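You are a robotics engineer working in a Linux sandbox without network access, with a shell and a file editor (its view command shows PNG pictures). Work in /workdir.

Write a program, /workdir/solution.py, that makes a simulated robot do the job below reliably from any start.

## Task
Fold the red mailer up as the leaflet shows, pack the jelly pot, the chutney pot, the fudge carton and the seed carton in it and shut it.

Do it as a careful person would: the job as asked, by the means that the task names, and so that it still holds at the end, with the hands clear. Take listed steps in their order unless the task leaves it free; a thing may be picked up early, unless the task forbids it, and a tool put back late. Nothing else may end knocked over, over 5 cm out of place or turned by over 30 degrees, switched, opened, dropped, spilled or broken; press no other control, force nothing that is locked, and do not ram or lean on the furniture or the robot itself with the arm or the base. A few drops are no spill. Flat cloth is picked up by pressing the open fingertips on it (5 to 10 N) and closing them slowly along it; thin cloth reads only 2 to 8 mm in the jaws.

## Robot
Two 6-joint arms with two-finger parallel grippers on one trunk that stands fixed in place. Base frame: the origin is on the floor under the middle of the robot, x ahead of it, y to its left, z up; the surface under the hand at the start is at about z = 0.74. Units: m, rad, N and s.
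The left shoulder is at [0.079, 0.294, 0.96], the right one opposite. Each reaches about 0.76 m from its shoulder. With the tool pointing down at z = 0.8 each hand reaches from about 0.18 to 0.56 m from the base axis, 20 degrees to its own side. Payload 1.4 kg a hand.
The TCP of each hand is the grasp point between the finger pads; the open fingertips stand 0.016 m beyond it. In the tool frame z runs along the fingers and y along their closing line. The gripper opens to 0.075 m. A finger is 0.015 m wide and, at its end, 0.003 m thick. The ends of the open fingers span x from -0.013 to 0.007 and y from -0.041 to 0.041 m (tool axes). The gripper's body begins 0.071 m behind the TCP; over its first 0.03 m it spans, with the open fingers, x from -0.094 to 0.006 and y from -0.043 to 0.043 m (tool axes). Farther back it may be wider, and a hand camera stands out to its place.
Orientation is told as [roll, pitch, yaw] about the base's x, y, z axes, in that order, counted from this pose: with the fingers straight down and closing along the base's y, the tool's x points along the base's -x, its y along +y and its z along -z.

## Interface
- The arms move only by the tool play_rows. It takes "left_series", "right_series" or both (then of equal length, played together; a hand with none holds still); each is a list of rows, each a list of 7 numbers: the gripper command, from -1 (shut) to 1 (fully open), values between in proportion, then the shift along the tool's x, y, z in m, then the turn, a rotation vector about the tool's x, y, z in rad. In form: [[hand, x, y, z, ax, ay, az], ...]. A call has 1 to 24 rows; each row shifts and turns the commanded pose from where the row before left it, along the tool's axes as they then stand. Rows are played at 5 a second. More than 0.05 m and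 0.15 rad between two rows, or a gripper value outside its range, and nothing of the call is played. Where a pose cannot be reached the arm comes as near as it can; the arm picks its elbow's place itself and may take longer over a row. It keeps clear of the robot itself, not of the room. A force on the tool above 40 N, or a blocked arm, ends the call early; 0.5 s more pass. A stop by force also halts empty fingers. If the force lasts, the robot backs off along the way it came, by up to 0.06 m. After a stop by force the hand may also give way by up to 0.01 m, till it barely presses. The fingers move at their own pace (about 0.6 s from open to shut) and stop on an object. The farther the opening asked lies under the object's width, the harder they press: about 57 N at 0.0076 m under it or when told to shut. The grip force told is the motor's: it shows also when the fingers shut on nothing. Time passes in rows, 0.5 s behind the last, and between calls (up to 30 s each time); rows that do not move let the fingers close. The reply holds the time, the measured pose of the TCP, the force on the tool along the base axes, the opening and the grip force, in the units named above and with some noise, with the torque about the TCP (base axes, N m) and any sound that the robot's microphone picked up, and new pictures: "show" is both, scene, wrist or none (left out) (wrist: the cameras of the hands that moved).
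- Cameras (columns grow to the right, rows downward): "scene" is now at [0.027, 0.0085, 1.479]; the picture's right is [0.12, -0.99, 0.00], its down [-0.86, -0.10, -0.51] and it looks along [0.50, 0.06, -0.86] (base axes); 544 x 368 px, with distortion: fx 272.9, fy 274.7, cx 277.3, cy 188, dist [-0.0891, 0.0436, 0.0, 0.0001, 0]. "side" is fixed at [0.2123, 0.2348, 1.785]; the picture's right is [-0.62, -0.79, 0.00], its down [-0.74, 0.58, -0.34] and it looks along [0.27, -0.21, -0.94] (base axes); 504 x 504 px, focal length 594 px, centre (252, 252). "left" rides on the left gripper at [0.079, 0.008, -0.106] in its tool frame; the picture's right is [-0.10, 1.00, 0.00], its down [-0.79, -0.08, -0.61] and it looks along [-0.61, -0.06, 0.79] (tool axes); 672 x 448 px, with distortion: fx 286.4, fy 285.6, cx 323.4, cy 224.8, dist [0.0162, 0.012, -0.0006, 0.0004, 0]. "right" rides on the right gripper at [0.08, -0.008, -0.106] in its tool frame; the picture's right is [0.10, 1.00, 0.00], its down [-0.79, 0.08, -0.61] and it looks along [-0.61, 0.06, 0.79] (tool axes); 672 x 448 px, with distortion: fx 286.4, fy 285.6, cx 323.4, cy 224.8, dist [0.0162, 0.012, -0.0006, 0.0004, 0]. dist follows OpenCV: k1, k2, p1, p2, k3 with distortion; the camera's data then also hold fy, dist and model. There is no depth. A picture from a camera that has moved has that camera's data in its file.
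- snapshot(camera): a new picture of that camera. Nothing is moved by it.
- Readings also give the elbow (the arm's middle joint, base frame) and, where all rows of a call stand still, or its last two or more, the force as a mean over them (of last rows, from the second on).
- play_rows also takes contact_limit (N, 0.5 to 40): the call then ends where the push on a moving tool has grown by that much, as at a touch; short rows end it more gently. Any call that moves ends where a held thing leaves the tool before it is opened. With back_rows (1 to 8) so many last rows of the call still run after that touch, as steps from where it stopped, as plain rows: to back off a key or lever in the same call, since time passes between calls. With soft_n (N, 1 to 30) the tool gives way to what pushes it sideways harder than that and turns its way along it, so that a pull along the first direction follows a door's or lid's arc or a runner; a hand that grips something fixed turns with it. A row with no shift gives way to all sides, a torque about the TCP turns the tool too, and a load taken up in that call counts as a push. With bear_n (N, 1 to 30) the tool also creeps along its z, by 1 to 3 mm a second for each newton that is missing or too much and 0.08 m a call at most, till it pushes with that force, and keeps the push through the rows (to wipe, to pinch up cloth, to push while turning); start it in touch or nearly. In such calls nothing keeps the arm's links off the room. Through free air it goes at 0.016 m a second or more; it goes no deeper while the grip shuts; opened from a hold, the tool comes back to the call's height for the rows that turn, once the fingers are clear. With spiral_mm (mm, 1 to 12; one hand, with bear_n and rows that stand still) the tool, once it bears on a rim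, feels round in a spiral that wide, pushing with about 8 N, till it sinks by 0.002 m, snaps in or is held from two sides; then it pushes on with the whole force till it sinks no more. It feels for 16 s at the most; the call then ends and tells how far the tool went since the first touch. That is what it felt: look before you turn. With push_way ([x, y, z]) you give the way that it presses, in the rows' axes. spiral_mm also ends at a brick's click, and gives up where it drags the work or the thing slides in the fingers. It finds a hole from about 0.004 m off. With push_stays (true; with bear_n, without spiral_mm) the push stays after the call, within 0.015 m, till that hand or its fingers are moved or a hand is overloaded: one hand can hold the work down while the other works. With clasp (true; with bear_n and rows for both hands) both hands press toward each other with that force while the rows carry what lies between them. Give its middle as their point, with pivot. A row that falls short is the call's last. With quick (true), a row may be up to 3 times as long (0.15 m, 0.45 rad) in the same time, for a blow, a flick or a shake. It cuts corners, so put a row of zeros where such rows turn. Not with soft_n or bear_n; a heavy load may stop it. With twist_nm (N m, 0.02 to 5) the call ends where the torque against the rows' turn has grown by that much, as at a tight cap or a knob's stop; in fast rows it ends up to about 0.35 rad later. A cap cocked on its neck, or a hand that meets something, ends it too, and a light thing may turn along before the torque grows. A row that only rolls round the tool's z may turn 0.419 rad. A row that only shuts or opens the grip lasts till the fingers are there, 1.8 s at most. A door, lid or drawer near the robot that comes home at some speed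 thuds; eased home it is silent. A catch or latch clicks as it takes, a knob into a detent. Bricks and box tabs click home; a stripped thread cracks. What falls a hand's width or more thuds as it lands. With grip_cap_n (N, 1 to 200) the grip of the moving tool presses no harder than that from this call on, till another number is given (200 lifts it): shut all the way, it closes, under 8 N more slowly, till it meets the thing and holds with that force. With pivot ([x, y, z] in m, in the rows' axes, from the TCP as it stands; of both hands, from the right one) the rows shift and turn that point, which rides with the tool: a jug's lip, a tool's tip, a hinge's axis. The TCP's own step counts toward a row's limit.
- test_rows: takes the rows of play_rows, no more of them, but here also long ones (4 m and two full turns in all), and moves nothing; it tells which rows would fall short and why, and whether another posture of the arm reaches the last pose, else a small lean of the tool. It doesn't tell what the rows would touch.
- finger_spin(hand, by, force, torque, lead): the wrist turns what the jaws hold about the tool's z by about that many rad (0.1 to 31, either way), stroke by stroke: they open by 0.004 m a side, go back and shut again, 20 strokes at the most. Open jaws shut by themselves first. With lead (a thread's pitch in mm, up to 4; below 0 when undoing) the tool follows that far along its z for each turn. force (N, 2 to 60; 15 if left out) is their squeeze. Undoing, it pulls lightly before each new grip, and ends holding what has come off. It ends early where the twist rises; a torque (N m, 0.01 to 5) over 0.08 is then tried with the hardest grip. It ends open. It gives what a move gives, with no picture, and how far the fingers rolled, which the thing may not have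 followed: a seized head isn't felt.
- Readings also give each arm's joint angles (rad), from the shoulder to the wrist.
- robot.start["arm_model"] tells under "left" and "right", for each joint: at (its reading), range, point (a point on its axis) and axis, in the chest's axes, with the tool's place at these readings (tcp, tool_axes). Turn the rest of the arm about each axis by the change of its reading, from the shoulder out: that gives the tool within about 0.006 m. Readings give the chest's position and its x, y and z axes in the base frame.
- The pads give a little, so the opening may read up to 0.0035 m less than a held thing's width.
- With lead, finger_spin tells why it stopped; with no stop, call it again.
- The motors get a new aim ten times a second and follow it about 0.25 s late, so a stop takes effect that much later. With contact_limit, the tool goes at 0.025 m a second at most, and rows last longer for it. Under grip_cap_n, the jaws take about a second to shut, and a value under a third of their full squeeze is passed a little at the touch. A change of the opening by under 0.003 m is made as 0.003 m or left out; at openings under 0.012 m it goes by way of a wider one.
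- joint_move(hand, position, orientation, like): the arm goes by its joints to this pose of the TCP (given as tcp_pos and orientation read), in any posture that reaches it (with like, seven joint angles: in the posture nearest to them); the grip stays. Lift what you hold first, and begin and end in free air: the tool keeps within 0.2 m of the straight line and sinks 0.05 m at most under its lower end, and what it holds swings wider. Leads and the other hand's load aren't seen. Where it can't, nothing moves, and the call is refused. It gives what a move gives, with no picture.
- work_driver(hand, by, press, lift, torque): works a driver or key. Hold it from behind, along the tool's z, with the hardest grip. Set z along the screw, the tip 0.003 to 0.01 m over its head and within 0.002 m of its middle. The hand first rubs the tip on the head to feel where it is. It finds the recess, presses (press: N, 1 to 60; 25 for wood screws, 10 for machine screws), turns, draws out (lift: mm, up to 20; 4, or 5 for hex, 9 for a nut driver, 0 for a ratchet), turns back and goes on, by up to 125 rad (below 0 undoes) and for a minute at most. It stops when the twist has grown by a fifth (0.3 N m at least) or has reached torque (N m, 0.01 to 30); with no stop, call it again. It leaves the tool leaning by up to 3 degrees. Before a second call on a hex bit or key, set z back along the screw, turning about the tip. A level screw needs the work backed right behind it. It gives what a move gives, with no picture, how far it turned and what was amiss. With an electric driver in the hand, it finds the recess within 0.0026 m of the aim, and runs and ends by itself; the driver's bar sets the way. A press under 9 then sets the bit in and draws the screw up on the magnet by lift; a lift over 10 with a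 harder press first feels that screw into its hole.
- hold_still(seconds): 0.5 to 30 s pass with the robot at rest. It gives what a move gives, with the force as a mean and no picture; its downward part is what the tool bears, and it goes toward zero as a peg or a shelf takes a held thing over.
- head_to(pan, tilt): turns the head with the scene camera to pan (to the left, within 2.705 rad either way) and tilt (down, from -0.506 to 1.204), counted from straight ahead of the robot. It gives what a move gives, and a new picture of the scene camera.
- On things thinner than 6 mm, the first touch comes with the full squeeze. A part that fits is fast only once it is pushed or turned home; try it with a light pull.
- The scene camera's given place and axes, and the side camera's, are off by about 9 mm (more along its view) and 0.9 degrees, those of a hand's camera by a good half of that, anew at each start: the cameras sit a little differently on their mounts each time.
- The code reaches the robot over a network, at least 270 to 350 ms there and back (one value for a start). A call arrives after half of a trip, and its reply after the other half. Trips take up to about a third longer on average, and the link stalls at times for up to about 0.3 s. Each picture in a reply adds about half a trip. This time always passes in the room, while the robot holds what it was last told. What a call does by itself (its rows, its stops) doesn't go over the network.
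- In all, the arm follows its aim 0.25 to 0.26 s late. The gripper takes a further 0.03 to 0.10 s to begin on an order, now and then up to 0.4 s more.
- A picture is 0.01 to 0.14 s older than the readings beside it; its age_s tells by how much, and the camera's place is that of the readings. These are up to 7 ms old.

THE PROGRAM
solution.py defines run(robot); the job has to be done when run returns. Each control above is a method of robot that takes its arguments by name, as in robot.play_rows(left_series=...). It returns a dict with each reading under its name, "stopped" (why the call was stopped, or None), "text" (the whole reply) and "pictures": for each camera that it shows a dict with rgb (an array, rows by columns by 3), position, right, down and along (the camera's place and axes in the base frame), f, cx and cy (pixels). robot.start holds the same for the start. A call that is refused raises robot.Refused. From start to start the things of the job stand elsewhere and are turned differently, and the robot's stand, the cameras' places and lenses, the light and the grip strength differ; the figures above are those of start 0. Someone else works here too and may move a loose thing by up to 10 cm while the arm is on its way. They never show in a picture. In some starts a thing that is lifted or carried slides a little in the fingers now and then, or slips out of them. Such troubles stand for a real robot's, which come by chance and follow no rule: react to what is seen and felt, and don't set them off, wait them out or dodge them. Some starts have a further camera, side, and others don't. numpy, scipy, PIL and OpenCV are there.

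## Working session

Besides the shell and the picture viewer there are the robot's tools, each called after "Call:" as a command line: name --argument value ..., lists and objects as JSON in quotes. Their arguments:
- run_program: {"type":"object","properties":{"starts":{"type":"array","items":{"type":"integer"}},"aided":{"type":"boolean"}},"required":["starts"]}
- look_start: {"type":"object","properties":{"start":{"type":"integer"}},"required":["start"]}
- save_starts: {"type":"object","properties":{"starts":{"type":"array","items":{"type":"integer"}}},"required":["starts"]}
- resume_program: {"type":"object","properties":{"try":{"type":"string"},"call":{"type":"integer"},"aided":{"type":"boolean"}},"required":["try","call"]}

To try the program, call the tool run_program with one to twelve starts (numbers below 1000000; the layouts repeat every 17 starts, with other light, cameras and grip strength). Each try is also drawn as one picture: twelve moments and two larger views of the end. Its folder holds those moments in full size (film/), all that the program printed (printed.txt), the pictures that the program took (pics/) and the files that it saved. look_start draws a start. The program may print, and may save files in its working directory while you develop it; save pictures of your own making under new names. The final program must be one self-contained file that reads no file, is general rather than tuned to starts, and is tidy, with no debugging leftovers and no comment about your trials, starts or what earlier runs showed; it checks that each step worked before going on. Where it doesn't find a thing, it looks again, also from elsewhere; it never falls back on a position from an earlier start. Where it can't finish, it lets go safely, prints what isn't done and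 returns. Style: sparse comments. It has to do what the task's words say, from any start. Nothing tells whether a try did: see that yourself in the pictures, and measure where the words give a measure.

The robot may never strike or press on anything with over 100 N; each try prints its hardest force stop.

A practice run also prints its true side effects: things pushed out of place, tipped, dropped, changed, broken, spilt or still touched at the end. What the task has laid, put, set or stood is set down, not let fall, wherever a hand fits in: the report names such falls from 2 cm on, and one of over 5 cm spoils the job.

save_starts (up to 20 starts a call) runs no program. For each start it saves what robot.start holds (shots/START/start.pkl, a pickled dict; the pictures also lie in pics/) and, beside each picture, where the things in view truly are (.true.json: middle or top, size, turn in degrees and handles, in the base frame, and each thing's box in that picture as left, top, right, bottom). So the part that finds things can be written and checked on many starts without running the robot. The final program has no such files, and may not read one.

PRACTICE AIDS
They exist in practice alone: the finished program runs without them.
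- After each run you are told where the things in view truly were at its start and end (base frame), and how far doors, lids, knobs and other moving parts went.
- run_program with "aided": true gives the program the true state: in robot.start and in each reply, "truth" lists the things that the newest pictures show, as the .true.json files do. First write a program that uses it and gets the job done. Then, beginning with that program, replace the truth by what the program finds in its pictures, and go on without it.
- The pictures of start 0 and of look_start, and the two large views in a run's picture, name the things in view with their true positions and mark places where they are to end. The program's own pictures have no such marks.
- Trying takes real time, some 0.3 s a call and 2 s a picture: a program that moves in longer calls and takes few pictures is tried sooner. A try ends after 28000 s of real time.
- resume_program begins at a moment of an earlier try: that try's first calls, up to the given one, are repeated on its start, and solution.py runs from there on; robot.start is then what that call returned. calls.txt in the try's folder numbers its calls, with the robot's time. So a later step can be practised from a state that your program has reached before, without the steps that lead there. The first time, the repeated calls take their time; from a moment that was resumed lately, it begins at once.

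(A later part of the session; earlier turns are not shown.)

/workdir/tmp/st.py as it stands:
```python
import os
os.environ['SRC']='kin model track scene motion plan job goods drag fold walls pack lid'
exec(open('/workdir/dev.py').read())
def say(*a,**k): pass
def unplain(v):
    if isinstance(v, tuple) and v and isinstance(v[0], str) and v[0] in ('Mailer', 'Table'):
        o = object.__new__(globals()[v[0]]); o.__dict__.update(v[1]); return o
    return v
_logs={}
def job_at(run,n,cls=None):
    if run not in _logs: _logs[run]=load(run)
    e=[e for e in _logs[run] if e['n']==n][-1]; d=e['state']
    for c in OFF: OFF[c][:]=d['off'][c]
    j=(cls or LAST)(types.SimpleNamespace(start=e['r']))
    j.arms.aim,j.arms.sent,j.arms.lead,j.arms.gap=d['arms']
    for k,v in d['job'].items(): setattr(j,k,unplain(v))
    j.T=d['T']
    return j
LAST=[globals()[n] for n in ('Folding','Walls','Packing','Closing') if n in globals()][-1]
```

Call:
run_program --starts '[17,20,21,24,25,28,29,31,33,30]' --aided true

```text
start 17: the program ran to its end; ended at 1356 s after 771 calls; force stops 0; side effects: none; picture: runs/067_start17/film.png
truly, at the start (base frame, m): red mailer middle [0.458, 0.014, 0.741], turned 86.0 degrees; jelly pot middle [0.567, 0.356, 0.756], turned -75.0 degrees; red mailer inside top [0.454, 0.014, 0.743], turned 86.0 degrees; chutney pot middle [0.376, 0.307, 0.756], turned 141.0 degrees; fudge carton middle [0.553, -0.221, 0.75], turned -166.0 degrees; seed carton middle [0.343, -0.291, 0.749], turned -130.0 degrees; red mailer left back ear middle [0.361, -0.105, 0.741], turned to 0.0 degrees (shut 90.0, open 0.0); red mailer left wall top middle [0.445, -0.151, 0.741], turned to 0.0 degrees (shut 90.0, open 0.0); red mailer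 left inner wall middle [0.442, -0.182, 0.741], turned to 0.0 degrees (shut 90.0, open 0.0); red mailer left outer wall middle [0.447, -0.118, 0.741], turned to -0.0 degrees (shut 90.0, open 0.0); red mailer left lid wing middle [0.274, -0.086, 0.741], turned to 0.0 degrees (shut 90.0, open 0.0); red mailer back wall middle [0.37, 0.02, 0.741], turned to -0.0 degrees (shut 90.0, open 0.0); red mailer left front ear middle [0.534, -0.119, 0.741], turned to -0.0 degrees (shut 90.0, open 0.0); red mailer right lid wing middle [0.291, 0.14, 0.741], turned to 0.0 degrees (shut 90.0, open 0.0); red mailer lid middle [0.284, 0.027, 0.741], turned to -0.0 degrees (shut 90.0, open 0.0); red mailer right back ear middle [0.381, 0.146, 0.741], turned to 0.0 degrees (shut 90.0, open 0.0)
truly, at the end (base frame, m): red mailer middle [0.397, 0.001, 0.741], turned -86.0 degrees; jelly pot middle [0.424, 0.045, 0.759], turned -74.0 degrees; red mailer inside top [0.401, 0.002, 0.743], turned -86.0 degrees; chutney pot middle [0.375, 0.051, 0.759], turned 134.0 degrees; fudge carton middle [0.402, -0.053, 0.753], turned -176.0 degrees; seed carton middle [0.401, -0.002, 0.752], turned -177.0 degrees
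truly, parts that move: red mailer left back ear turns from 90 (shut) to 0 (open) degrees: 0 at the start, -6.8 to 151.5 on the way, 89.5 at the end; red mailer left wall top turns from 90 (shut) to 0 (open) degrees: 0 at the start, 0 to 99.2 on the way, 92.1 at the end; red mailer left inner wall turns from 90 (shut) to 0 (open) degrees: 0 at the start, 0 to 104.7 on the way, 87.2 at the end; red mailer left outer wall turns from 90 (shut) to 0 (open) degrees: -0 at the start, -0 to 90.4 on the way, 89.5 at the end; red mailer left lid wing turns from 90 (shut) to 0 (open) degrees: 0 at the start, 0 to 162.6 on the way, 95.9 at the end; red mailer back wall turns from 90 (shut) to 0 (open) degrees: -0 at the start, -0.1 to 139.1 on the way, 90.9 at the end; red mailer left front ear turns from 90 (shut) to 0 (open) degrees: -0 at the start, -25.5 to 166.8 on the way, 89.5 at the end; red mailer right lid wing turns from 90 (shut) to 0 (open) degrees: 0 at the start, 0 to 167.3 on the way, 98.5 at the end
cal@1 room@58 drag@134 ends@158 ears@278 sideL@422 sideR@488 pack@542 flaps@644 shut@733 end@771 | again [] wrong [] t 1356 real 1686 front=89 back=91 lid=91 tuck=88 fearR=90 bearR=90 outerR=90 topR=88 innerR=91 wingR=98 fearL=90 bearL=90 outerL=90 topL=92 innerL=87 wingL=96

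start 20: the program ran to its end; ended at 1399 s after 764 calls; force stops 0; side effects: none; picture: runs/067_start20/film.png
truly, at the start (base frame, m): red mailer middle [0.35, -0.067, 0.741], turned 8.0 degrees; jelly pot middle [0.228, 0.238, 0.756], turned -139.0 degrees; red mailer inside top [0.35, -0.063, 0.743], turned 8.0 degrees; chutney pot middle [0.332, 0.264, 0.756], turned 80.0 degrees; fudge carton middle [0.351, -0.333, 0.75], turned -131.0 degrees; seed carton middle [0.438, -0.341, 0.749], turned -140.0 degrees; red mailer left lid wing middle [0.213, 0.091, 0.741], turned to 0.0 degrees (shut 90.0, open 0.0); red mailer lid middle [0.325, 0.106, 0.741], turned to -0.0 degrees (shut 90.0, open 0.0); red mailer left back ear middle [0.213, 0.001, 0.741], turned to 0.0 degrees (shut 90.0, open 0.0); red mailer back wall middle [0.338, 0.02, 0.741], turned to -0.0 degrees (shut 90.0, open 0.0); red mailer front wall middle [0.363, -0.154, 0.741], turned to 0.0 degrees (shut 90.0, open 0.0); red mailer left front ear middle [0.238, -0.17, 0.741], turned to -0.0 degrees (shut 90.0, open 0.0); red mailer tuck flap middle [0.314, 0.188, 0.741], turned to -0.0 degrees (shut 90.0, open 0.0); red mailer left outer wall middle [0.219, -0.086, 0.741], turned to -0.0 degrees (shut 90.0, open 0.0); red mailer left wall top middle [0.187, -0.09, 0.741], turned to -0.0 degrees (shut 90.0, open 0.0); red mailer right lid wing middle [0.438, 0.123, 0.741], turned to 0.0 degrees (shut 90.0, open 0.0)
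truly, at the end (base frame, m): red mailer middle [0.416, 0.007, 0.741], turned -86.0 degrees; jelly pot middle [0.442, 0.057, 0.759], turned -136.0 degrees; chutney pot middle [0.392, 0.051, 0.759], turned 94.0 degrees; fudge carton middle [0.423, -0.043, 0.753], turned -179.0 degrees; seed carton middle [0.425, 0.008, 0.752], turned -176.0 degrees
truly, parts that move: red mailer left lid wing turns from 90 (shut) to 0 (open) degrees: 0 at the start, 0 to 167.5 on the way, 96.5 at the end; red mailer lid turns from 90 (shut) to 0 (open) degrees: -0 at the start, -39 to 91 on the way, 91 at the end; red mailer left back ear turns from 90 (shut) to 0 (open) degrees: 0 at the start, -7.5 to 150.3 on the way, 89.5 at the end; red mailer back wall turns from 90 (shut) to 0 (open) degrees: -0 at the start, -0.1 to 139.6 on the way, 91.3 at the end; red mailer front wall turns from 90 (shut) to 0 (open) degrees: 0 at the start, 0 to 146.9 on the way, 89.1 at the end; red mailer left front ear turns from 90 (shut) to 0 (open) degrees: -0 at the start, -27.9 to 164.8 on the way, 89.5 at the end; red mailer tuck flap turns from 90 (shut) to 0 (open) degrees: -0 at the start, -1.5 to 130.6 on the way, 88.6 at the end; red mailer left outer wall turns from 90 (shut) to 0 (open) degrees: -0 at the start, -0 to 90.4 on the way, 89.5 at the end
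cal@1 room@58 drag@129 ends@147 ears@268 sideL@410 sideR@476 pack@533 flaps@640 shut@727 end@764 | again [] wrong [] t 1398 real 1738 front=89 back=91 lid=91 tuck=89 fearR=90 bearR=90 outerR=90 topR=89 innerR=90 wingR=96 fearL=90 bearL=90 outerL=90 topL=92 innerL=87 wingL=96

start 21: the program ran to its end; ended at 933 s after 480 calls; force stops 0; side effects: none; picture: runs/067_start21/film.png
truly, at the start (base frame, m): red mailer middle [0.489, 0.062, 0.741], turned -40.0 degrees; jelly pot middle [0.388, 0.514, 0.756], turned -126.0 degrees; red mailer inside top [0.492, 0.065, 0.743], turned -40.0 degrees; chutney pot middle [0.501, 0.368, 0.756], turned -58.0 degrees; fudge carton middle [0.686, -0.193, 0.75], turned 161.0 degrees; seed carton middle [0.458, -0.266, 0.749], turned 65.0 degrees; red mailer left lid wing middle [0.515, 0.269, 0.741], turned to 0.0 degrees (shut 90.0, open 0.0); red mailer left inner wall middle [0.338, 0.188, 0.741], turned to 0.0 degrees (shut 90.0, open 0.0); red mailer left back ear middle [0.448, 0.209, 0.741], turned to 0.0 degrees (shut 90.0, open 0.0)
truly, at the end (base frame, m): red mailer middle [0.485, 0.013, 0.741], turned -128.0 degrees; jelly pot middle [0.388, 0.514, 0.756], turned -126.0 degrees; red mailer inside top [0.488, 0.011, 0.743], turned -128.0 degrees; chutney pot middle [0.479, 0.456, 0.756], turned -45.0 degrees; fudge carton middle [0.506, -0.472, 0.75], turned 159.0 degrees; seed carton middle [0.399, -0.448, 0.749], turned -25.0 degrees
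truly, parts that move: red mailer left lid wing turns from 90 (shut) to 0 (open) degrees: 0 at the start, 0 to 0.3 on the way, 0.2 at the end; red mailer left inner wall turns from 90 (shut) to 0 (open) degrees: 0 at the start, 0 to 0 on the way, -0 at the end; red mailer left back ear turns from 90 (shut) to 0 (open) degrees: 0 at the start, -8 to 149.6 on the way, 88.2 at the end; red mailer left wall top turns from 90 (shut) to 0 (open) degrees: 0 at the start, 0 to 0 on the way, -0 at the end; red mailer left outer wall turns from 90 (shut) to 0 (open) degrees: -0 at the start, -0.2 to 0.6 on the way, 0 at the end; red mailer left front ear turns from 90 (shut) to 0 (open) degrees: -0 at the start, -26.3 to 167.6 on the way, 99.3 at the end; red mailer front wall turns from 90 (shut) to 0 (open) degrees: 0 at the start, 0 to 145.7 on the way, 87.1 at the end; red mailer back wall turns from 90 (shut) to 0 (open) degrees: -0 at the start, -0 to 139.8 on the way, 81.5 at the end
cal@1 room@58 drag@121 ends@151 ears@271 sideL@417 FAILED #480 Trouble('a side wall does not lock') | again [439, 449, 457, 465, 473] wrong [439, 448, 456, 464, 472, 480] t 933 real 1164 front=87 back=82 fearR=100 bearR=72 fearL=99 bearL=88

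start 24: the program ran to its end; ended at 993 s after 509 calls; force stops 1, the hardest at 40 N; side effects: none; picture: runs/067_start24/film.png
truly, at the start (base frame, m): red mailer middle [0.453, 0.082, 0.741], turned -34.0 degrees; jelly pot middle [0.418, 0.341, 0.756], turned 16.0 degrees; red mailer inside top [0.455, 0.086, 0.743], turned -34.0 degrees; chutney pot middle [0.311, 0.334, 0.756], turned 78.0 degrees; fudge carton middle [0.571, -0.339, 0.75], turned 98.0 degrees; seed carton middle [0.513, -0.135, 0.749], turned -3.0 degrees; red mailer left outer wall middle [0.344, 0.157, 0.741], turned to -0.0 degrees (shut 90.0, open 0.0); red mailer left wall top middle [0.317, 0.175, 0.741], turned to 0.0 degrees (shut 90.0, open 0.0); red mailer left inner wall middle [0.291, 0.193, 0.741], turned to 0.0 degrees (shut 90.0, open 0.0); red mailer left back ear middle [0.398, 0.225, 0.741], turned to 0.0 degrees (shut 90.0, open 0.0); red mailer left front ear middle [0.3, 0.082, 0.741], turned to -0.0 degrees (shut 90.0, open 0.0); red mailer left lid wing middle [0.458, 0.291, 0.741], turned to 0.0 degrees (shut 90.0, open 0.0); red mailer back wall middle [0.503, 0.155, 0.741], turned to -0.0 degrees (shut 90.0, open 0.0); red mailer front wall middle [0.404, 0.01, 0.741], turned to 0.0 degrees (shut 90.0, open 0.0); red mailer lid middle [0.551, 0.226, 0.741], turned to -0.0 degrees (shut 90.0, open 0.0); red mailer tuck flap middle [0.598, 0.295, 0.741], turned to -0.0 degrees (shut 90.0, open 0.0)
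truly, at the end (base frame, m): red mailer middle [0.463, 0.112, 0.741], turned -136.0 degrees; jelly pot middle [0.405, 0.449, 0.756], turned 33.0 degrees; red mailer inside top [0.465, 0.109, 0.743], turned -136.0 degrees; chutney pot middle [0.307, 0.501, 0.756], turned 110.0 degrees; fudge carton middle [0.407, -0.452, 0.75], turned 156.0 degrees; seed carton middle [0.509, -0.453, 0.749], turned -18.0 degrees
truly, parts that move: red mailer left outer wall turns from 90 (shut) to 0 (open) degrees: -0 at the start, -0 to 0.7 on the way, 0.2 at the end; red mailer left wall top turns from 90 (shut) to 0 (open) degrees: 0 at the start, 0 to 0 on the way, -0 at the end; red mailer left inner wall turns from 90 (shut) to 0 (open) degrees: 0 at the start, 0 to 0 on the way, -0 at the end; red mailer left back ear turns from 90 (shut) to 0 (open) degrees: 0 at the start, -6.9 to 151.2 on the way, 88.7 at the end; red mailer left front ear turns from 90 (shut) to 0 (open) degrees: -0 at the start, -25.6 to 169.9 on the way, 98.5 at the end; red mailer left lid wing turns from 90 (shut) to 0 (open) degrees: 0 at the start, 0 to 0.2 on the way, 0.1 at the end; red mailer back wall turns from 90 (shut) to 0 (open) degrees: -0 at the start, -0.1 to 139.3 on the way, 84.9 at the end; red mailer front wall turns from 90 (shut) to 0 (open) degrees: 0 at the start, 0 to 145.5 on the way, 86.9 at the end
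cal@1 room@58 drag@135 ends@149 ears@294 sideL@433 FAILED #509 Trouble('a side wall does not lock') | again [197, 454, 464, 472, 492, 502] wrong [189, 193, 243, 250, 254, 261, 273, 278, 293, 300, 320, 349, 454, 463, 471, 479, 484, 487, 501, 509] t 992 real 1287 front=87 back=85 fearR=100 bearR=72 fearL=98 bearL=89

start 25: the program ran to its end; ended at 1366 s after 748 calls; force stops 0; side effects: none; picture: runs/067_start25/film.png
truly, at the start (base frame, m): red mailer middle [0.421, 0.074, 0.741], turned -48.0 degrees; jelly pot middle [0.365, 0.292, 0.756], turned -144.0 degrees; red mailer inside top [0.424, 0.077, 0.743], turned -48.0 degrees; chutney pot middle [0.322, 0.499, 0.756], turned 95.0 degrees; fudge carton middle [0.319, -0.263, 0.75], turned -34.0 degrees; seed carton middle [0.497, -0.318, 0.749], turned -112.0 degrees; red mailer left inner wall middle [0.29, 0.221, 0.741], turned to 0.0 degrees (shut 90.0, open 0.0); red mailer left wall top middle [0.312, 0.197, 0.741], turned to 0.0 degrees (shut 90.0, open 0.0); red mailer left outer wall middle [0.333, 0.173, 0.741], turned to -0.0 degrees (shut 90.0, open 0.0); red mailer left back ear middle [0.402, 0.226, 0.741], turned to 0.0 degrees (shut 90.0, open 0.0); red mailer front wall middle [0.356, 0.016, 0.741], turned to 0.0 degrees (shut 90.0, open 0.0); red mailer left front ear middle [0.273, 0.111, 0.741], turned to -0.0 degrees (shut 90.0, open 0.0); red mailer left lid wing middle [0.477, 0.276, 0.741], turned to 0.0 degrees (shut 90.0, open 0.0); red mailer right front ear middle [0.44, -0.078, 0.741], turned to -0.0 degrees (shut 90.0, open 0.0); red mailer back wall middle [0.487, 0.133, 0.741], turned to -0.0 degrees (shut 90.0, open 0.0); red mailer lid middle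 [0.552, 0.19, 0.741], turned to -0.0 degrees (shut 90.0, open 0.0)
truly, at the end (base frame, m): red mailer middle [0.426, -0.002, 0.741], turned -86.0 degrees; red mailer inside top [0.43, -0.001, 0.743], turned -86.0 degrees; chutney pot middle [0.392, 0.044, 0.759], turned 62.0 degrees; fudge carton middle [0.432, -0.053, 0.753], turned 6.0 degrees; seed carton middle [0.431, -0.004, 0.752], turned -176.0 degrees
truly, parts that move: red mailer left inner wall turns from 90 (shut) to 0 (open) degrees: 0 at the start, 0 to 108.2 on the way, 92.1 at the end; red mailer left wall top turns from 90 (shut) to 0 (open) degrees: 0 at the start, 0 to 98.2 on the way, 87.2 at the end; red mailer left outer wall turns from 90 (shut) to 0 (open) degrees: -0 at the start, -0 to 90.4 on the way, 89.5 at the end; red mailer left back ear turns from 90 (shut) to 0 (open) degrees: 0 at the start, -6 to 150.9 on the way, 89.5 at the end; red mailer front wall turns from 90 (shut) to 0 (open) degrees: 0 at the start, 0 to 147.2 on the way, 89.3 at the end; red mailer left front ear turns from 90 (shut) to 0 (open) degrees: -0 at the start, -28.9 to 164.3 on the way, 89.5 at the end; red mailer left lid wing turns from 90 (shut) to 0 (open) degrees: 0 at the start, 0 to 164.1 on the way, 96.9 at the end; red mailer right front ear turns from 90 (shut) to 0 (open) degrees: -0 at the start, -28.9 to 169.4 on the way, 89.5 at the end
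cal@1 room@58 drag@115 ends@129 ears@252 sideL@393 sideR@455 pack@515 flaps@623 shut@709 end@748 | again [] wrong [173, 200, 207, 211, 218, 230, 235, 251, 258, 280, 311] t 1365 real 1720 front=89 back=91 lid=91 tuck=88 fearR=90 bearR=90 outerR=90 topR=88 innerR=91 wingR=99 fearL=90 bearL=90 outerL=90 topL=87 innerL=92 wingL=97

start 28: the program ran to its end; ended at 1422 s after 792 calls; force stops 0; side effects: none; picture: runs/067_start28/film.png
truly, at the start (base frame, m): red mailer middle [0.336, 0.114, 0.741], turned -88.0 degrees; jelly pot middle [0.248, 0.305, 0.756], turned -34.0 degrees; red mailer inside top [0.34, 0.114, 0.743], turned -88.0 degrees; chutney pot middle [0.571, 0.255, 0.756], turned -123.0 degrees; fudge carton middle [0.343, -0.198, 0.75], turned 40.0 degrees; seed carton middle [0.302, -0.301, 0.749], turned -172.0 degrees; red mailer right inner wall middle [0.344, -0.082, 0.741], turned to 0.0 degrees (shut 90.0, open 0.0); red mailer right wall top middle [0.342, -0.05, 0.741], turned to 0.0 degrees (shut 90.0, open 0.0); red mailer right outer wall middle [0.341, -0.018, 0.741], turned to -0.0 degrees (shut 90.0, open 0.0); red mailer right front ear middle [0.254, -0.015, 0.741], turned to -0.0 degrees (shut 90.0, open 0.0); red mailer left outer wall middle [0.331, 0.247, 0.741], turned to -0.0 degrees (shut 90.0, open 0.0); red mailer left wall top middle [0.33, 0.279, 0.741], turned to 0.0 degrees (shut 90.0, open 0.0); red mailer left inner wall middle [0.328, 0.311, 0.741], turned to 0.0 degrees (shut 90.0, open 0.0); red mailer left front ear middle [0.244, 0.237, 0.741], turned to -0.0 degrees (shut 90.0, open 0.0); red mailer right back ear middle [0.428, -0.008, 0.741], turned to 0.0 degrees (shut 90.0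, open 0.0); red mailer left back ear middle [0.418, 0.244, 0.741], turned to 0.0 degrees (shut 90.0, open 0.0)
truly, at the end (base frame, m): red mailer middle [0.385, -0.007, 0.741], turned -86.0 degrees; jelly pot middle [0.406, 0.043, 0.759], turned -70.0 degrees; red mailer inside top [0.389, -0.007, 0.743], turned -86.0 degrees; chutney pot middle [0.35, 0.038, 0.759], turned -111.0 degrees; fudge carton middle [0.379, -0.06, 0.753], turned 3.0 degrees; seed carton middle [0.388, -0.008, 0.752], turned -177.0 degrees
truly, parts that move: red mailer right inner wall turns from 90 (shut) to 0 (open) degrees: 0 at the start, 0 to 108.4 on the way, 90.3 at the end; red mailer right wall top turns from 90 (shut) to 0 (open) degrees: 0 at the start, 0 to 99.1 on the way, 89 at the end; red mailer right outer wall turns from 90 (shut) to 0 (open) degrees: -0 at the start, -0 to 90.4 on the way, 89.5 at the end; red mailer right front ear turns from 90 (shut) to 0 (open) degrees: -0 at the start, -27.9 to 169.5 on the way, 89.5 at the end; red mailer left outer wall turns from 90 (shut) to 0 (open) degrees: -0 at the start, -0 to 90.4 on the way, 89.5 at the end; red mailer left wall top turns from 90 (shut) to 0 (open) degrees: 0 at the start, 0 to 98.9 on the way, 88.9 at the end; red mailer left inner wall turns from 90 (shut) to 0 (open) degrees: 0 at the start, 0 to 108.2 on the way, 90.4 at the end; red mailer left front ear turns from 90 (shut) to 0 (open) degrees: -0 at the start, -27.9 to 166.3 on the way, 89.5 at the end
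cal@1 room@58 drag@136 ends@156 ears@280 sideL@424 sideR@487 pack@547 flaps@668 shut@756 end@792 | again [617] wrong [199, 203, 228, 235, 239, 246, 263, 279, 286, 310, 341] t 1422 real 1756 front=89 back=91 lid=91 tuck=88 fearR=90 bearR=90 outerR=90 topR=89 innerR=90 wingR=96 fearL=90 bearL=90 outerL=90 topL=89 innerL=90 wingL=97

start 29: the program ran to its end; ended at 1340 s after 744 calls; force stops 0; side effects: none; picture: runs/067_start29/film.png
truly, at the start (base frame, m): red mailer middle [0.317, 0.119, 0.741], turned -105.0 degrees; jelly pot middle [0.342, 0.572, 0.756], turned 47.0 degrees; red mailer inside top [0.321, 0.118, 0.743], turned -105.0 degrees; chutney pot middle [0.319, 0.477, 0.756], turned -28.0 degrees; fudge carton middle [0.293, -0.172, 0.75], turned -124.0 degrees; seed carton middle [0.414, -0.138, 0.749], turned -97.0 degrees; red mailer right outer wall middle [0.282, -0.009, 0.741], turned to -0.0 degrees (shut 90.0, open 0.0); red mailer left front ear middle [0.267, 0.263, 0.741], turned to -0.0 degrees (shut 90.0, open 0.0); red mailer right wall top middle [0.273, -0.04, 0.741], turned to 0.0 degrees (shut 90.0, open 0.0); red mailer right front ear middle [0.2, 0.02, 0.741], turned to -0.0 degrees (shut 90.0, open 0.0); red mailer right inner wall middle [0.265, -0.071, 0.741], turned to 0.0 degrees (shut 90.0, open 0.0); red mailer left wall top middle [0.361, 0.278, 0.741], turned to 0.0 degrees (shut 90.0, open 0.0); red mailer left outer wall middle [0.352, 0.247, 0.741], turned to -0.0 degrees (shut 90.0, open 0.0); red mailer left inner wall middle [0.369, 0.308, 0.741], turned to 0.0 degrees (shut 90.0, open 0.0); red mailer right back ear middle [0.367, -0.026, 0.741], turned to 0.0 degrees (shut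 90.0, open 0.0); red mailer front wall middle [0.232, 0.142, 0.741], turned to 0.0 degrees (shut 90.0, open 0.0)
truly, at the end (base frame, m): red mailer middle [0.393, -0.011, 0.741], turned -85.0 degrees; jelly pot middle [0.419, 0.036, 0.759], turned 8.0 degrees; red mailer inside top [0.397, -0.011, 0.743], turned -85.0 degrees; chutney pot middle [0.367, 0.041, 0.759], turned -68.0 degrees; fudge carton middle [0.395, -0.064, 0.753], turned -175.0 degrees; seed carton middle [0.392, -0.013, 0.752], turned -176.0 degrees; dolly peg middle [0.231, -0.916, 0.748], turned -92.0 degrees
truly, parts that move: red mailer right outer wall turns from 90 (shut) to 0 (open) degrees: -0 at the start, -0 to 90.2 on the way, 89.5 at the end; red mailer left front ear turns from 90 (shut) to 0 (open) degrees: -0 at the start, -26.4 to 167.5 on the way, 89.5 at the end; red mailer right wall top turns from 90 (shut) to 0 (open) degrees: 0 at the start, 0 to 98.9 on the way, 88.4 at the end; red mailer right front ear turns from 90 (shut) to 0 (open) degrees: -0 at the start, -26.4 to 167.9 on the way, 89.5 at the end; red mailer right inner wall turns from 90 (shut) to 0 (open) degrees: 0 at the start, 0 to 109.7 on the way, 90.9 at the end; red mailer left wall top turns from 90 (shut) to 0 (open) degrees: 0 at the start, 0 to 98.3 on the way, 88.3 at the end; red mailer left outer wall turns from 90 (shut) to 0 (open) degrees: -0 at the start, -0 to 90.3 on the way, 89.5 at the end; red mailer left inner wall turns from 90 (shut) to 0 (open) degrees: 0 at the start, 0 to 108.9 on the way, 91 at the end
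cal@1 room@59 drag@102 ends@122 ears@244 sideL@389 sideR@452 pack@509 flaps@617 shut@706 end@744 | again [] wrong [192, 199, 203, 210, 227, 243, 250, 266, 273, 288, 304, 322, 328, 335, 368] t 1340 real 1787 front=89 back=91 lid=91 tuck=88 fearR=90 bearR=90 outerR=90 topR=88 innerR=91 wingR=96 fearL=90 bearL=90 outerL=90 topL=88 innerL=91 wingL=95

start 31: the program ran to its end; ended at 1438 s after 774 calls; force stops 0; side effects: none; picture: runs/067_start31/film.png
truly, at the start (base frame, m): red mailer middle [0.342, 0.012, 0.741], turned -85.0 degrees; jelly pot middle [0.488, 0.517, 0.756], turned -53.0 degrees; red mailer inside top [0.346, 0.012, 0.743], turned -85.0 degrees; chutney pot middle [0.26, 0.367, 0.756], turned 62.0 degrees; fudge carton middle [0.232, -0.222, 0.75], turned 9.0 degrees; seed carton middle [0.521, -0.237, 0.749], turned 57.0 degrees; red mailer left inner wall middle [0.325, 0.208, 0.741], turned to 0.0 degrees (shut 90.0, open 0.0); red mailer left wall top middle [0.327, 0.176, 0.741], turned to 0.0 degrees (shut 90.0, open 0.0); red mailer left outer wall middle [0.33, 0.144, 0.741], turned to -0.0 degrees (shut 90.0, open 0.0); red mailer left back ear middle [0.417, 0.145, 0.741], turned to 0.0 degrees (shut 90.0, open 0.0); red mailer left front ear middle [0.244, 0.13, 0.741], turned to -0.0 degrees (shut 90.0, open 0.0); red mailer left lid wing middle [0.507, 0.14, 0.741], turned to 0.0 degrees (shut 90.0, open 0.0); red mailer right front ear middle [0.266, -0.121, 0.741], turned to -0.0 degrees (shut 90.0, open 0.0); red mailer front wall middle [0.254, 0.004, 0.741], turned to 0.0 degrees (shut 90.0, open 0.0); red mailer right outer wall middle [0.353, -0.12, 0.741], turned to -0.0 degrees (shut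 90.0, open 0.0); red mailer back wall middle [0.43, 0.019, 0.741], turned to -0.0 degrees (shut 90.0, open 0.0)
truly, at the end (base frame, m): red mailer middle [0.382, -0.001, 0.741], turned -85.0 degrees; jelly pot middle [0.406, 0.048, 0.759], turned -74.0 degrees; red mailer inside top [0.386, -0.001, 0.743], turned -85.0 degrees; fudge carton middle [0.384, -0.052, 0.753], turned 4.0 degrees; seed carton middle [0.383, -0.003, 0.752], turned 6.0 degrees; dolly peg middle [0.281, -0.916, 0.748], turned -92.0 degrees
truly, parts that move: red mailer left inner wall turns from 90 (shut) to 0 (open) degrees: 0 at the start, 0 to 109 on the way, 91.7 at the end; red mailer left wall top turns from 90 (shut) to 0 (open) degrees: 0 at the start, 0 to 89.4 on the way, 87.6 at the end; red mailer left outer wall turns from 90 (shut) to 0 (open) degrees: -0 at the start, -0 to 90.4 on the way, 89.5 at the end; red mailer left back ear turns from 90 (shut) to 0 (open) degrees: 0 at the start, -7.1 to 151.2 on the way, 89.5 at the end; red mailer left front ear turns from 90 (shut) to 0 (open) degrees: -0 at the start, -27.9 to 165.8 on the way, 89.5 at the end; red mailer left lid wing turns from 90 (shut) to 0 (open) degrees: 0 at the start, 0 to 162.8 on the way, 96.2 at the end; red mailer right front ear turns from 90 (shut) to 0 (open) degrees: -0 at the start, -27.9 to 170.3 on the way, 89.5 at the end; red mailer front wall turns from 90 (shut) to 0 (open) degrees: 0 at the start, 0 to 146.3 on the way, 89.2 at the end
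cal@1 room@58 drag@117 ends@135 ears@257 sideL@399 sideR@489 pack@547 flaps@650 shut@736 end@774 | again [434] wrong [434] t 1438 real 1857 front=89 back=91 lid=91 tuck=88 fearR=90 bearR=90 outerR=90 topR=93 innerR=86 wingR=94 fearL=90 bearL=90 outerL=90 topL=88 innerL=92 wingL=96

start 33: the program ran to its end; ended at 937 s after 527 calls; force stops 0; side effects: none; picture: runs/067_start33/film.png
truly, at the start (base frame, m): red mailer middle [0.3, -0.002, 0.741], turned -103.0 degrees; jelly pot middle [0.243, 0.371, 0.756], turned -172.0 degrees; red mailer inside top [0.304, -0.003, 0.743], turned -103.0 degrees; chutney pot middle [0.375, 0.451, 0.756], turned -66.0 degrees; fudge carton middle [0.273, -0.36, 0.75], turned 88.0 degrees; seed carton middle [0.381, -0.274, 0.749], turned 69.0 degrees; red mailer right outer wall middle [0.271, -0.131, 0.741], turned to -0.0 degrees (shut 90.0, open 0.0); red mailer right front ear middle [0.187, -0.106, 0.741], turned to -0.0 degrees (shut 90.0, open 0.0); red mailer right wall top middle [0.263, -0.163, 0.741], turned to 0.0 degrees (shut 90.0, open 0.0); red mailer front wall middle [0.214, 0.017, 0.741], turned to 0.0 degrees (shut 90.0, open 0.0); red mailer right back ear middle [0.357, -0.144, 0.741], turned to 0.0 degrees (shut 90.0, open 0.0); red mailer right inner wall middle [0.256, -0.194, 0.741], turned to 0.0 degrees (shut 90.0, open 0.0); red mailer left front ear middle [0.243, 0.14, 0.741], turned to -0.0 degrees (shut 90.0, open 0.0); red mailer back wall middle [0.386, -0.021, 0.741], turned to -0.0 degrees (shut 90.0, open 0.0); red mailer left wall top middle [0.336, 0.159, 0.741], turned to 0.0 degrees (shut 90.0, open 0.0); red mailer left inner wall middle [0.343,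 0.19, 0.741], turned to 0.0 degrees (shut 90.0, open 0.0)
truly, at the end (base frame, m): red mailer middle [0.421, -0.002, 0.741], turned -87.0 degrees; jelly pot middle [0.483, 0.477, 0.756], turned -96.0 degrees; red mailer inside top [0.425, -0.002, 0.743], turned -87.0 degrees; chutney pot middle [0.375, 0.451, 0.756], turned -66.0 degrees; fudge carton middle [0.402, -0.45, 0.75], turned 158.0 degrees; seed carton middle [0.506, -0.479, 0.749], turned -22.0 degrees; red mailer left wall top middle [0.416, 0.098, 0.8], turned to 88.4 degrees (shut 90.0, open 0.0); red mailer left front ear middle [0.383, 0.096, 0.769], turned to 89.5 degrees (shut 90.0, open 0.0); red mailer left inner wall middle [0.416, 0.094, 0.771], turned to 90.8 degrees (shut 90.0, open 0.0); red mailer left outer wall middle [0.415, 0.101, 0.771], turned to 89.5 degrees (shut 90.0, open 0.0); red mailer right wall top middle [0.426, -0.103, 0.8], turned to 81.2 degrees (shut 90.0, open 0.0); red mailer left back ear middle [0.448, 0.099, 0.769], turned to 89.5 degrees (shut 90.0, open 0.0); red mailer right inner wall middle [0.426, -0.099, 0.772], turned to 98.0 degrees (shut 90.0, open 0.0); red mailer right front ear middle [0.393, -0.104, 0.769], turned to 89.5 degrees (shut 90.0, open 0.0); red mailer right outer wall middle [0.426, -0.106, 0.771], turned to 89.6 degrees (shut 90.0, open 0.0); red mailer right lid wing middle [0.5, -0.112, 0.856], turned to 0.3 degrees (shut 90.0, open 0.0)
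truly, parts that move: red mailer right outer wall turns from 90 (shut) to 0 (open) degrees: -0 at the start, -0 to 90 on the way, 89.6 at the end; red mailer right front ear turns from 90 (shut) to 0 (open) degrees: -0 at the start, -25.2 to 169.9 on the way, 89.5 at the end; red mailer right wall top turns from 90 (shut) to 0 (open) degrees: 0 at the start, 0 to 98.3 on the way, 81.2 at the end; red mailer front wall turns from 90 (shut) to 0 (open) degrees: 0 at the start, 0 to 145.3 on the way, 90 at the end; red mailer right back ear turns from 90 (shut) to 0 (open) degrees: 0 at the start, -6.8 to 149.4 on the way, 89.5 at the end; red mailer right inner wall turns from 90 (shut) to 0 (open) degrees: 0 at the start, 0 to 108.4 on the way, 98 at the end; red mailer left front ear turns from 90 (shut) to 0 (open) degrees: -0 at the start, -25.2 to 168.6 on the way, 89.5 at the end; red mailer back wall turns from 90 (shut) to 0 (open) degrees: -0 at the start, -0.1 to 139.1 on the way, 90.8 at the end
cal@1 room@58 drag@115 ends@140 ears@262 sideL@406 sideR@472 FAILED #527 Mishap('the left hand cannot get out of the way') | again [521] wrong [211, 219, 223, 228, 245, 261, 268, 283, 290, 305, 322, 342, 348, 355, 387] t 937 real 1324 front=90 back=91 lid=-17 fearR=90 bearR=90 outerR=90 topR=81 innerR=98 fearL=90 bearL=90 outerL=90 topL=88 innerL=91

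start 30: the program ran to its end; ended at 1416 s after 783 calls; force stops 0; side effects: none; picture: runs/067_start30/film.png
truly, at the start (base frame, m): red mailer middle [0.439, -0.123, 0.741], turned -133.0 degrees; jelly pot middle [0.378, 0.131, 0.756], turned 4.0 degrees; red mailer inside top [0.442, -0.126, 0.743], turned -133.0 degrees; chutney pot middle [0.608, 0.267, 0.756], turned -154.0 degrees; fudge carton middle [0.437, -0.521, 0.75], turned -129.0 degrees; seed carton middle [0.508, -0.425, 0.749], turned 116.0 degrees; red mailer right inner wall middle [0.306, -0.268, 0.741], turned to 0.0 degrees (shut 90.0, open 0.0); red mailer right wall top middle [0.327, -0.245, 0.741], turned to 0.0 degrees (shut 90.0, open 0.0); red mailer right lid wing middle [0.491, -0.326, 0.741], turned to 0.0 degrees (shut 90.0, open 0.0); red mailer right back ear middle [0.417, -0.275, 0.741], turned to 0.0 degrees (shut 90.0, open 0.0); red mailer right outer wall middle [0.349, -0.221, 0.741], turned to -0.0 degrees (shut 90.0, open 0.0)
truly, at the end (base frame, m): red mailer middle [0.386, -0.008, 0.741], turned -84.0 degrees; jelly pot middle [0.409, 0.039, 0.759], turned 36.0 degrees; red mailer inside top [0.39, -0.008, 0.743], turned -84.0 degrees; chutney pot middle [0.353, 0.038, 0.759], turned -136.0 degrees; fudge carton middle [0.392, -0.062, 0.753], turned 5.0 degrees; seed carton middle [0.391, -0.011, 0.752], turned -175.0 degrees
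truly, parts that move: red mailer right inner wall turns from 90 (shut) to 0 (open) degrees: 0 at the start, 0 to 108.7 on the way, 90.3 at the end; red mailer right wall top turns from 90 (shut) to 0 (open) degrees: 0 at the start, 0 to 98.4 on the way, 89 at the end; red mailer right lid wing turns from 90 (shut) to 0 (open) degrees: 0 at the start, 0 to 161.7 on the way, 95.3 at the end; red mailer right back ear turns from 90 (shut) to 0 (open) degrees: 0 at the start, -6.8 to 150.4 on the way, 89.5 at the end; red mailer right outer wall turns from 90 (shut) to 0 (open) degrees: -0 at the start, -0 to 90.4 on the way, 89.5 at the end; red mailer left front ear turns from 90 (shut) to 0 (open) degrees: -0 at the start, -27.9 to 167.4 on the way, 89.5 at the end; red mailer front wall turns from 90 (shut) to 0 (open) degrees: 0 at the start, 0 to 146.5 on the way, 89.1 at the end; red mailer left outer wall turns from 90 (shut) to 0 (open) degrees: -0 at the start, -0 to 90.4 on the way, 89.5 at the end
cal@1 room@58 drag@116 ends@135 ears@259 sideL@402 sideR@465 pack@524 flaps@658 shut@747 end@783 | again [586] wrong [] t 1416 real 1748 front=89 back=91 lid=91 tuck=88 fearR=90 bearR=90 outerR=90 topR=89 innerR=90 wingR=95 fearL=90 bearL=90 outerL=90 topL=87 innerL=92 wingL=93
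```

```bash
cd /workdir; cp -r src src_v3d; ./lg 067_start21 417 460 | cut -c1-220; echo; ./lg 067_start24 433 466 | cut -c1-220
```

```text
(no output)
```

```bash
cd /workdir && ./lg 067_start33 500 530 | cut -c1-220; tail -20 runs/067_start33/log.txt | cut -c1-200; cat tmp/looks.py
```

```text
  File "solution.py", line 2138, in stages
    f()
    ~^^
  File "solution.py", line 2174, in <lambda>
    ('sideL', lambda: j.side_wall(L, j.hold_ear)), ('sideR', lambda: j.side_wall(R, j.hold_side)),
                                                                     ~~~~~~~~~~~^^^^^^^^^^^^^^^^
  File "solution.py", line 1826, in side_wall
    self.until(lambda: stands() and (a.clicks > clicks or sum(presses) > 1), roll, 'a side wall does not lock', shut, sprung, tries=5)
    ~~~~~~~~~~^^^^^^^^^^^^^^^^^^^^^^^^^^^^^^^^^^^^^^^^^^^^^^^^^^^^^^^^^^^^^^^^^^^^^^^^^^^^^^^^^^^^^^^^^^^^^^^^^^^^^^^^^^^^^^^^^^^^^^^^
  File "solution.py", line 1027, in until
    self.withdraw()
    ~~~~~~~~~~~~~^^
  File "solution.py", line 1012, in withdraw
    self.aside()
    ~~~~~~~~~~^^
  File "solution.py", line 1076, in aside
    raise Mishap(f'the {hand} hand cannot get out of the way')
<run_path>.Mishap: the left hand cannot get out of the way

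cal@1 room@58 drag@115 ends@140 ears@262 sideL@406 sideR@472 FAILED #527 Mishap('the left hand cannot get out of the way') | again [521] wrong [211, 219, 223, 228, 245, 261, 268, 283, 290, 305, 322, 3
exec(open('/workdir/tmp/st.py').read())
def looks(run):
    """Each recorded look: n, expectation, prior box, truth, views."""
    L=_logs.setdefault(run,load(run)); out=[]
    for d in unpickle(f'/workdir/runs/{run}/state.pkl'):
        if 'look' in d:
            for c in OFF: OFF[c][:]=d['off'][c]
            es=[]
            for e in reversed([e for e in L if e['n']<=d['n']]):
                if e['call']!='snapshot': break
                es.append(e)
                if 'scene' in e['r']['pictures']: break
            out.append(types.SimpleNamespace(n=d['n'],free=d['look'],others=d.get('others',()),fresh=d.get('fresh'),prior=unplain(d.get('prior') or d['job']['box']),truth=unplain(d['truth']),es=es[::-1],off=d['off'],job=d['job']))
    return out
def views(l):
    for c in OFF: OFF[c][:]=l.off[c]
    return [v for e in l.es for v in views_of(e)]
if __name__=="__main__":
    LL=looks(sys.argv[1]); ims=[]
    for l in LL:
        if str(l.n) in sys.argv[2:]:
            V_=views(l)
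            for v in V_:
                im=draw(v,l.truth,2 if v.name=='scene' else 1)
                if v.name=='scene':
                    c=(v.project(l.truth.o[None]+UP*.04)[0]*2).astype(int); im=cv2.resize(im[max(0,c[1]-130):c[1]+110,c[0]-180:c[0]+180],(540,360))
                else: im=cv2.resize(im,(540,360),interpolation=cv2.INTER_AREA)
                ims.append(im)
            ims+=[np.zeros((360,540,3),np.uint8)]*(3-len(V_))
    if ims: tile(ims,3)
```

```bash
cd /workdir && cat lg; grep -A32 "== sideL" runs/067_start21/log.txt | cut -c1-200; echo; grep -A22 "== sideL" runs/067_start24/log.txt | cut -c1-200
```

```text
#!/bin/bash
# lg run from to : compact log
sed -n "/== $2/,/== ${3:-zzzz}/p" runs/$1/log.txt | cut -c1-210 | sed 's/  */ /g; s/\[ /[/g; s/\. / /g; s/\.\]/]/g; s/ y-\?0 t0//; s/M\[-\?[01] -\?[01] [012]\] |//'
== sideL@417
  look#423 d[1 0] y-0.1 sh0.72 0s  
#428 pinch r[99 33 40] F[-0.1  0.7 -1.3] g2 | M[-1  0  1] y0 t0 | front=87 fearL=99
#429 ear held r[99 21 27] F[ -0.1   1.2 -10.9] g2 | M[-1  0  2] y0 t0 | back=91 bearR=90
  look#431 d[1 2] y0.3 sh0.69 0s  
#435 leant l[ -5 140 170] F[0.1 0.6 0.2] g0 r[101  18  27] F[ -0.3   1.8 -11.8] g2 | M[-13  74   2] y-39 t1 | lid=-4 bearR=52
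  look#439 d[56 -44] y39.4 sh0.15 2s bearR=52+40 WRONG
Trying again: the lid does not lean back
   at roll:1810 hold_ear:1629 lean_lid:1698
  look#448 d[-7 20] y44.1 sh0.12 6s  WRONG
Trying again: the right hand finds no free way
   at roll:1810 hold_ear:1624 pinch:1593 approach:1047 travel:987
  look#456 d[-12 23] y43.2 sh0.16 6s  WRONG
Trying again: the right hand finds no free way
   at roll:1810 hold_ear:1624 pinch:1593 approach:1047 travel:987
  look#464 d[-14 26] y42.4 sh0.15 6s  WRONG
Trying again: the right hand finds no free way
   at roll:1810 hold_ear:1624 pinch:1593 approach:1047 travel:987
  look#472 d[-15 28] y42.2 sh0.15 7s  WRONG
Trying again: the right hand finds no free way
   at roll:1810 hold_ear:1624 pinch:1593 approach:1047 travel:987
  look#480 d[-15 28] y42.2 sh0.15 6s  WRONG
Traceback (most recent call last):
  File "solution.py", line 2138, in stages
    f()
    ~^^
  File "solution.py", line 2174, in <lambda>
    ('sideL', lambda: j.side_wall(L, j.hold_ear)), ('sideR', lambda: j.side_wall(R, j.hold_side)),
                      ~~~~~~~~~~~^^^^^^^^^^^^^^^
  File "solution.py", line 1826, in side_wall
    self.until(lambda: stands() and (a.clicks > clicks or sum(presses) > 1), roll, 'a side wall does not lock', shut, sprung, tries=5)
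    ~~~~~~~~~~^^^^^^^^^^^^^^^^^^^^^^^^^^^^^^^^^^^^^^^^^^^^^^^^^^^^^^^^^^^^^^^^^^^^^^^^^^^^^^^^^^^^^^^^^^^^^^^^^^^^^^^^^^^^^^^^^^^^^^^^
  File "solution.py", line 1029, in until

== sideL@433
  look#440 d[-0 2] y0.7 sh0.73 0s  
#443 pinch r[100  33  40] F[-0.   0.  -0.1] g2 | M[ 0 -2  2] y-1 t0 | front=87 fearL=98
#444 ear held r[100  20  27] F[ 0.3 -0.3 -9. ] g2 | M[ 0 -1  2] y0 t0 | back=91
  look#446 d[0 0] y-0.3 sh0.75 0s  
#450 leant l[ -4 141 173] F[0.2 0.  0.2] g0 r[101  21  27] F[ 0.   0.3 -9.9] g2 | M[-13  75   2] y-39 t0 | lid=-4 bearR=52
  look#454 d[54 -47] y38.8 sh0.12 2s bearR=51+41 WRONG
Trying again: the lid does not lean back
   at roll:1810 hold_ear:1629 lean_lid:1698
  look#463 d[-13 32] y42.9 sh0.18 6s  WRONG
Trying again: the right hand finds no free way
   at roll:1810 hold_ear:1624 pinch:1593 approach:1047 travel:987
  look#471 d[-14 38] y39.4 sh0.19 6s  WRONG
Trying again: the right hand finds no free way
   at roll:1810 hold_ear:1624 pinch:1593 approach:1047 travel:987
  look#479 d[-15 40] y39.5 sh0.21 6s  WRONG
  look#484 d[-7 37] y35.6 sh0.21 2s back=80+9 bearR=72+20 WRONG
  look#487 d[9 47] y35.9 sh0.17 2s bearR=72+20 WRONG
#492 pinch r[95 34 53] F[ 0.   0.8 -2.4] g0 | M[-44 -46   2] y-33 t0 | back=85 lid=1 bearR=72 wingR=-4
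Trying again: the right hand has no hold
   at roll:1810 hold_ear:1624 pinch:1601 check_hold:1605
  look#501 d[-13 103] y39.8 sh0.23 6s  WRONG
Trying again: the right hand finds no free way
```

```bash
cd /workdir && grep -A48 "== sideR" runs/067_start33/log.txt | cut -c1-220
```

```text
== sideR@472
  look#478 d[1 0] y-0.1 sh0.69 0s  
#483 pinch l[-98 -12  29] F[-0.3 -0.1 -7.2] g9 | M[0 0 2] y0 t0 | front=89
  look#485 d[1 1] y-0.3 sh0.71 0s  
#490 tipped l[-104  -19   35] F[-0.1 -0.2  1.5] g9 r[246   0  11] F[-1.   0.4 -1. ] g0 | M[-4 -9 15] y-1 t5 | 
#492 down l[-104  -16   30] F[ 0.4  0.9 -9.1] g9 r[208   0  10] F[-1.5  0.2 -1.3] g0 | M[-5 -5  2] y-1 t1 | outerR=7 topR=4 innerR=4
  look#495 d[1 1] y0.6 sh0.59 0s  
  look#499 d[2 0] y0.2 sh0.58 0s  
#499 upright r[125   2  90] F[-4.2  1.8 -4. ] g40 | M[-2  0  2] y-0 t0 | outerR=83 topR=7 innerR=6
#500 rolled r[89 -2 31] F[ 1.9 -1.5  0.5] g40 | M[-2  0  1] y-0 t0 | fearR=94 bearR=90 outerR=89 topR=98 innerR=40
#501 deep r[90 -1 13] F[ 1.1 -1.9  2.4] g28 | M[-2  0  1] y-0 t0 | fearR=90 innerR=62
#502 0 0.028 r[90 -1 13] F[ 0.7 -0.7  2.5] g28 | M[-2  0  1] y-0 t0 | 
#503 4 0.022 r[93  0 14] F[ 0.7 -1.1  2.5] g22 | M[-2  0  1] y1 t0 | topR=82 innerR=84
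  >>#504 ['stopped in row 2 (right hand): the held thing left the tool; the commanded pose is now the measured one']
#505 9 0.016 r[97  0 15] F[ 0.3 -0.5  1.1] g17 | M[-1  2  2] y1 t0 | topR=70 innerR=106
#506 9 0.011 r[98  0 15] F[-0.6  0.6 -1.7] g14 | M[-1  3  2] y-0 t1 | 
#507 4 0 r[105   0  15] F[-1.2  1.3 -4. ] g9 | M[4 3 3] y-0 t1 | topR=72 innerR=108
#508 0 0 r[103   0  14] F[ 0.1  0.6 -1. ] g8 | M[3 2 2] y1 t0 | topR=74 innerR=107
  >>#509 ['heard: click, click']
#510 dragged r[103   0   6] F[  0.9   3.8 -14. ] g9 | M[3 2 2] y1 t0 | topR=81 innerR=99
  look#515 d[2 3] y-0.4 sh0.57 1s topR=81-7 innerR=98-10 fearR=90+12 
#515 let go r[ 99 -39  74] F[0.2 0.  0.2] g32 | M[-2 -3  2] y0 t0 | 
  look#519 d[2 2] y-0.7 sh0.66 0s fearR=90+10 
  >>#521 ['right hand out of reach, approached as far as the arm can: row 1 (row 1: the arm would meet the other arm; short by 0.006 m and 0.017 rad)']
Trying again: out of reach
   at roll:1824 seat:1794 press:1402 settle:777 move:780 play:762
  >>#524 ['left hand out of reach, approached as far as the arm can: row 2 (row 2: the arm would meet the other arm; short by 0.024 m and 0.07 rad)']
no way aside left
  >>#525 ['left hand out of reach, approached as far as the arm can: row 1 (row 1: the arm would meet the other arm; short by 0.019 m and 0.017 rad)']
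no way aside left
  >>#526 ['left hand out of reach, approached as far as the arm can: row 1 (row 1: the arm would meet the other arm; short by 0.02 m and 0.017 rad)']
no way aside left
  >>#527 ['left hand out of reach, approached as far as the arm can: row 1 (row 1: the arm would meet the other arm; short by 0.02 m and 0.017 rad)']
Traceback (most recent call last):
  File "solution.py", line 1021, in until
    act()
    ~~~^^
  File "solution.py", line 1824, in roll
    presses.append(self.seat(hand))
                   ~~~~~~~~~^^^^^^
  File "solution.py", line 1794, in seat
    self.press(hand, vec(s * .0955, -.008, .0625), slant(0, 0, 8), s * U, force=21)
    ~~~~~~~~~~^^^^^^^^^^^^^^^^^^^^^^^^^^^^^^^^^^^^^^^^^^^^^^^^^^^^^^^^^^^^^^^^^^^^^
  File "solution.py", line 1402, in press
    a.settle(hand)
    ~~~~~~~~^^^^^^
  File "solution.py", line 777, in settle
    self.move(hand, (p, R), (p, R), **options)
    ~~~~~~~~~^^^^^^^^^^^^^^^^^^^^^^^^^^^^^^^^^
```

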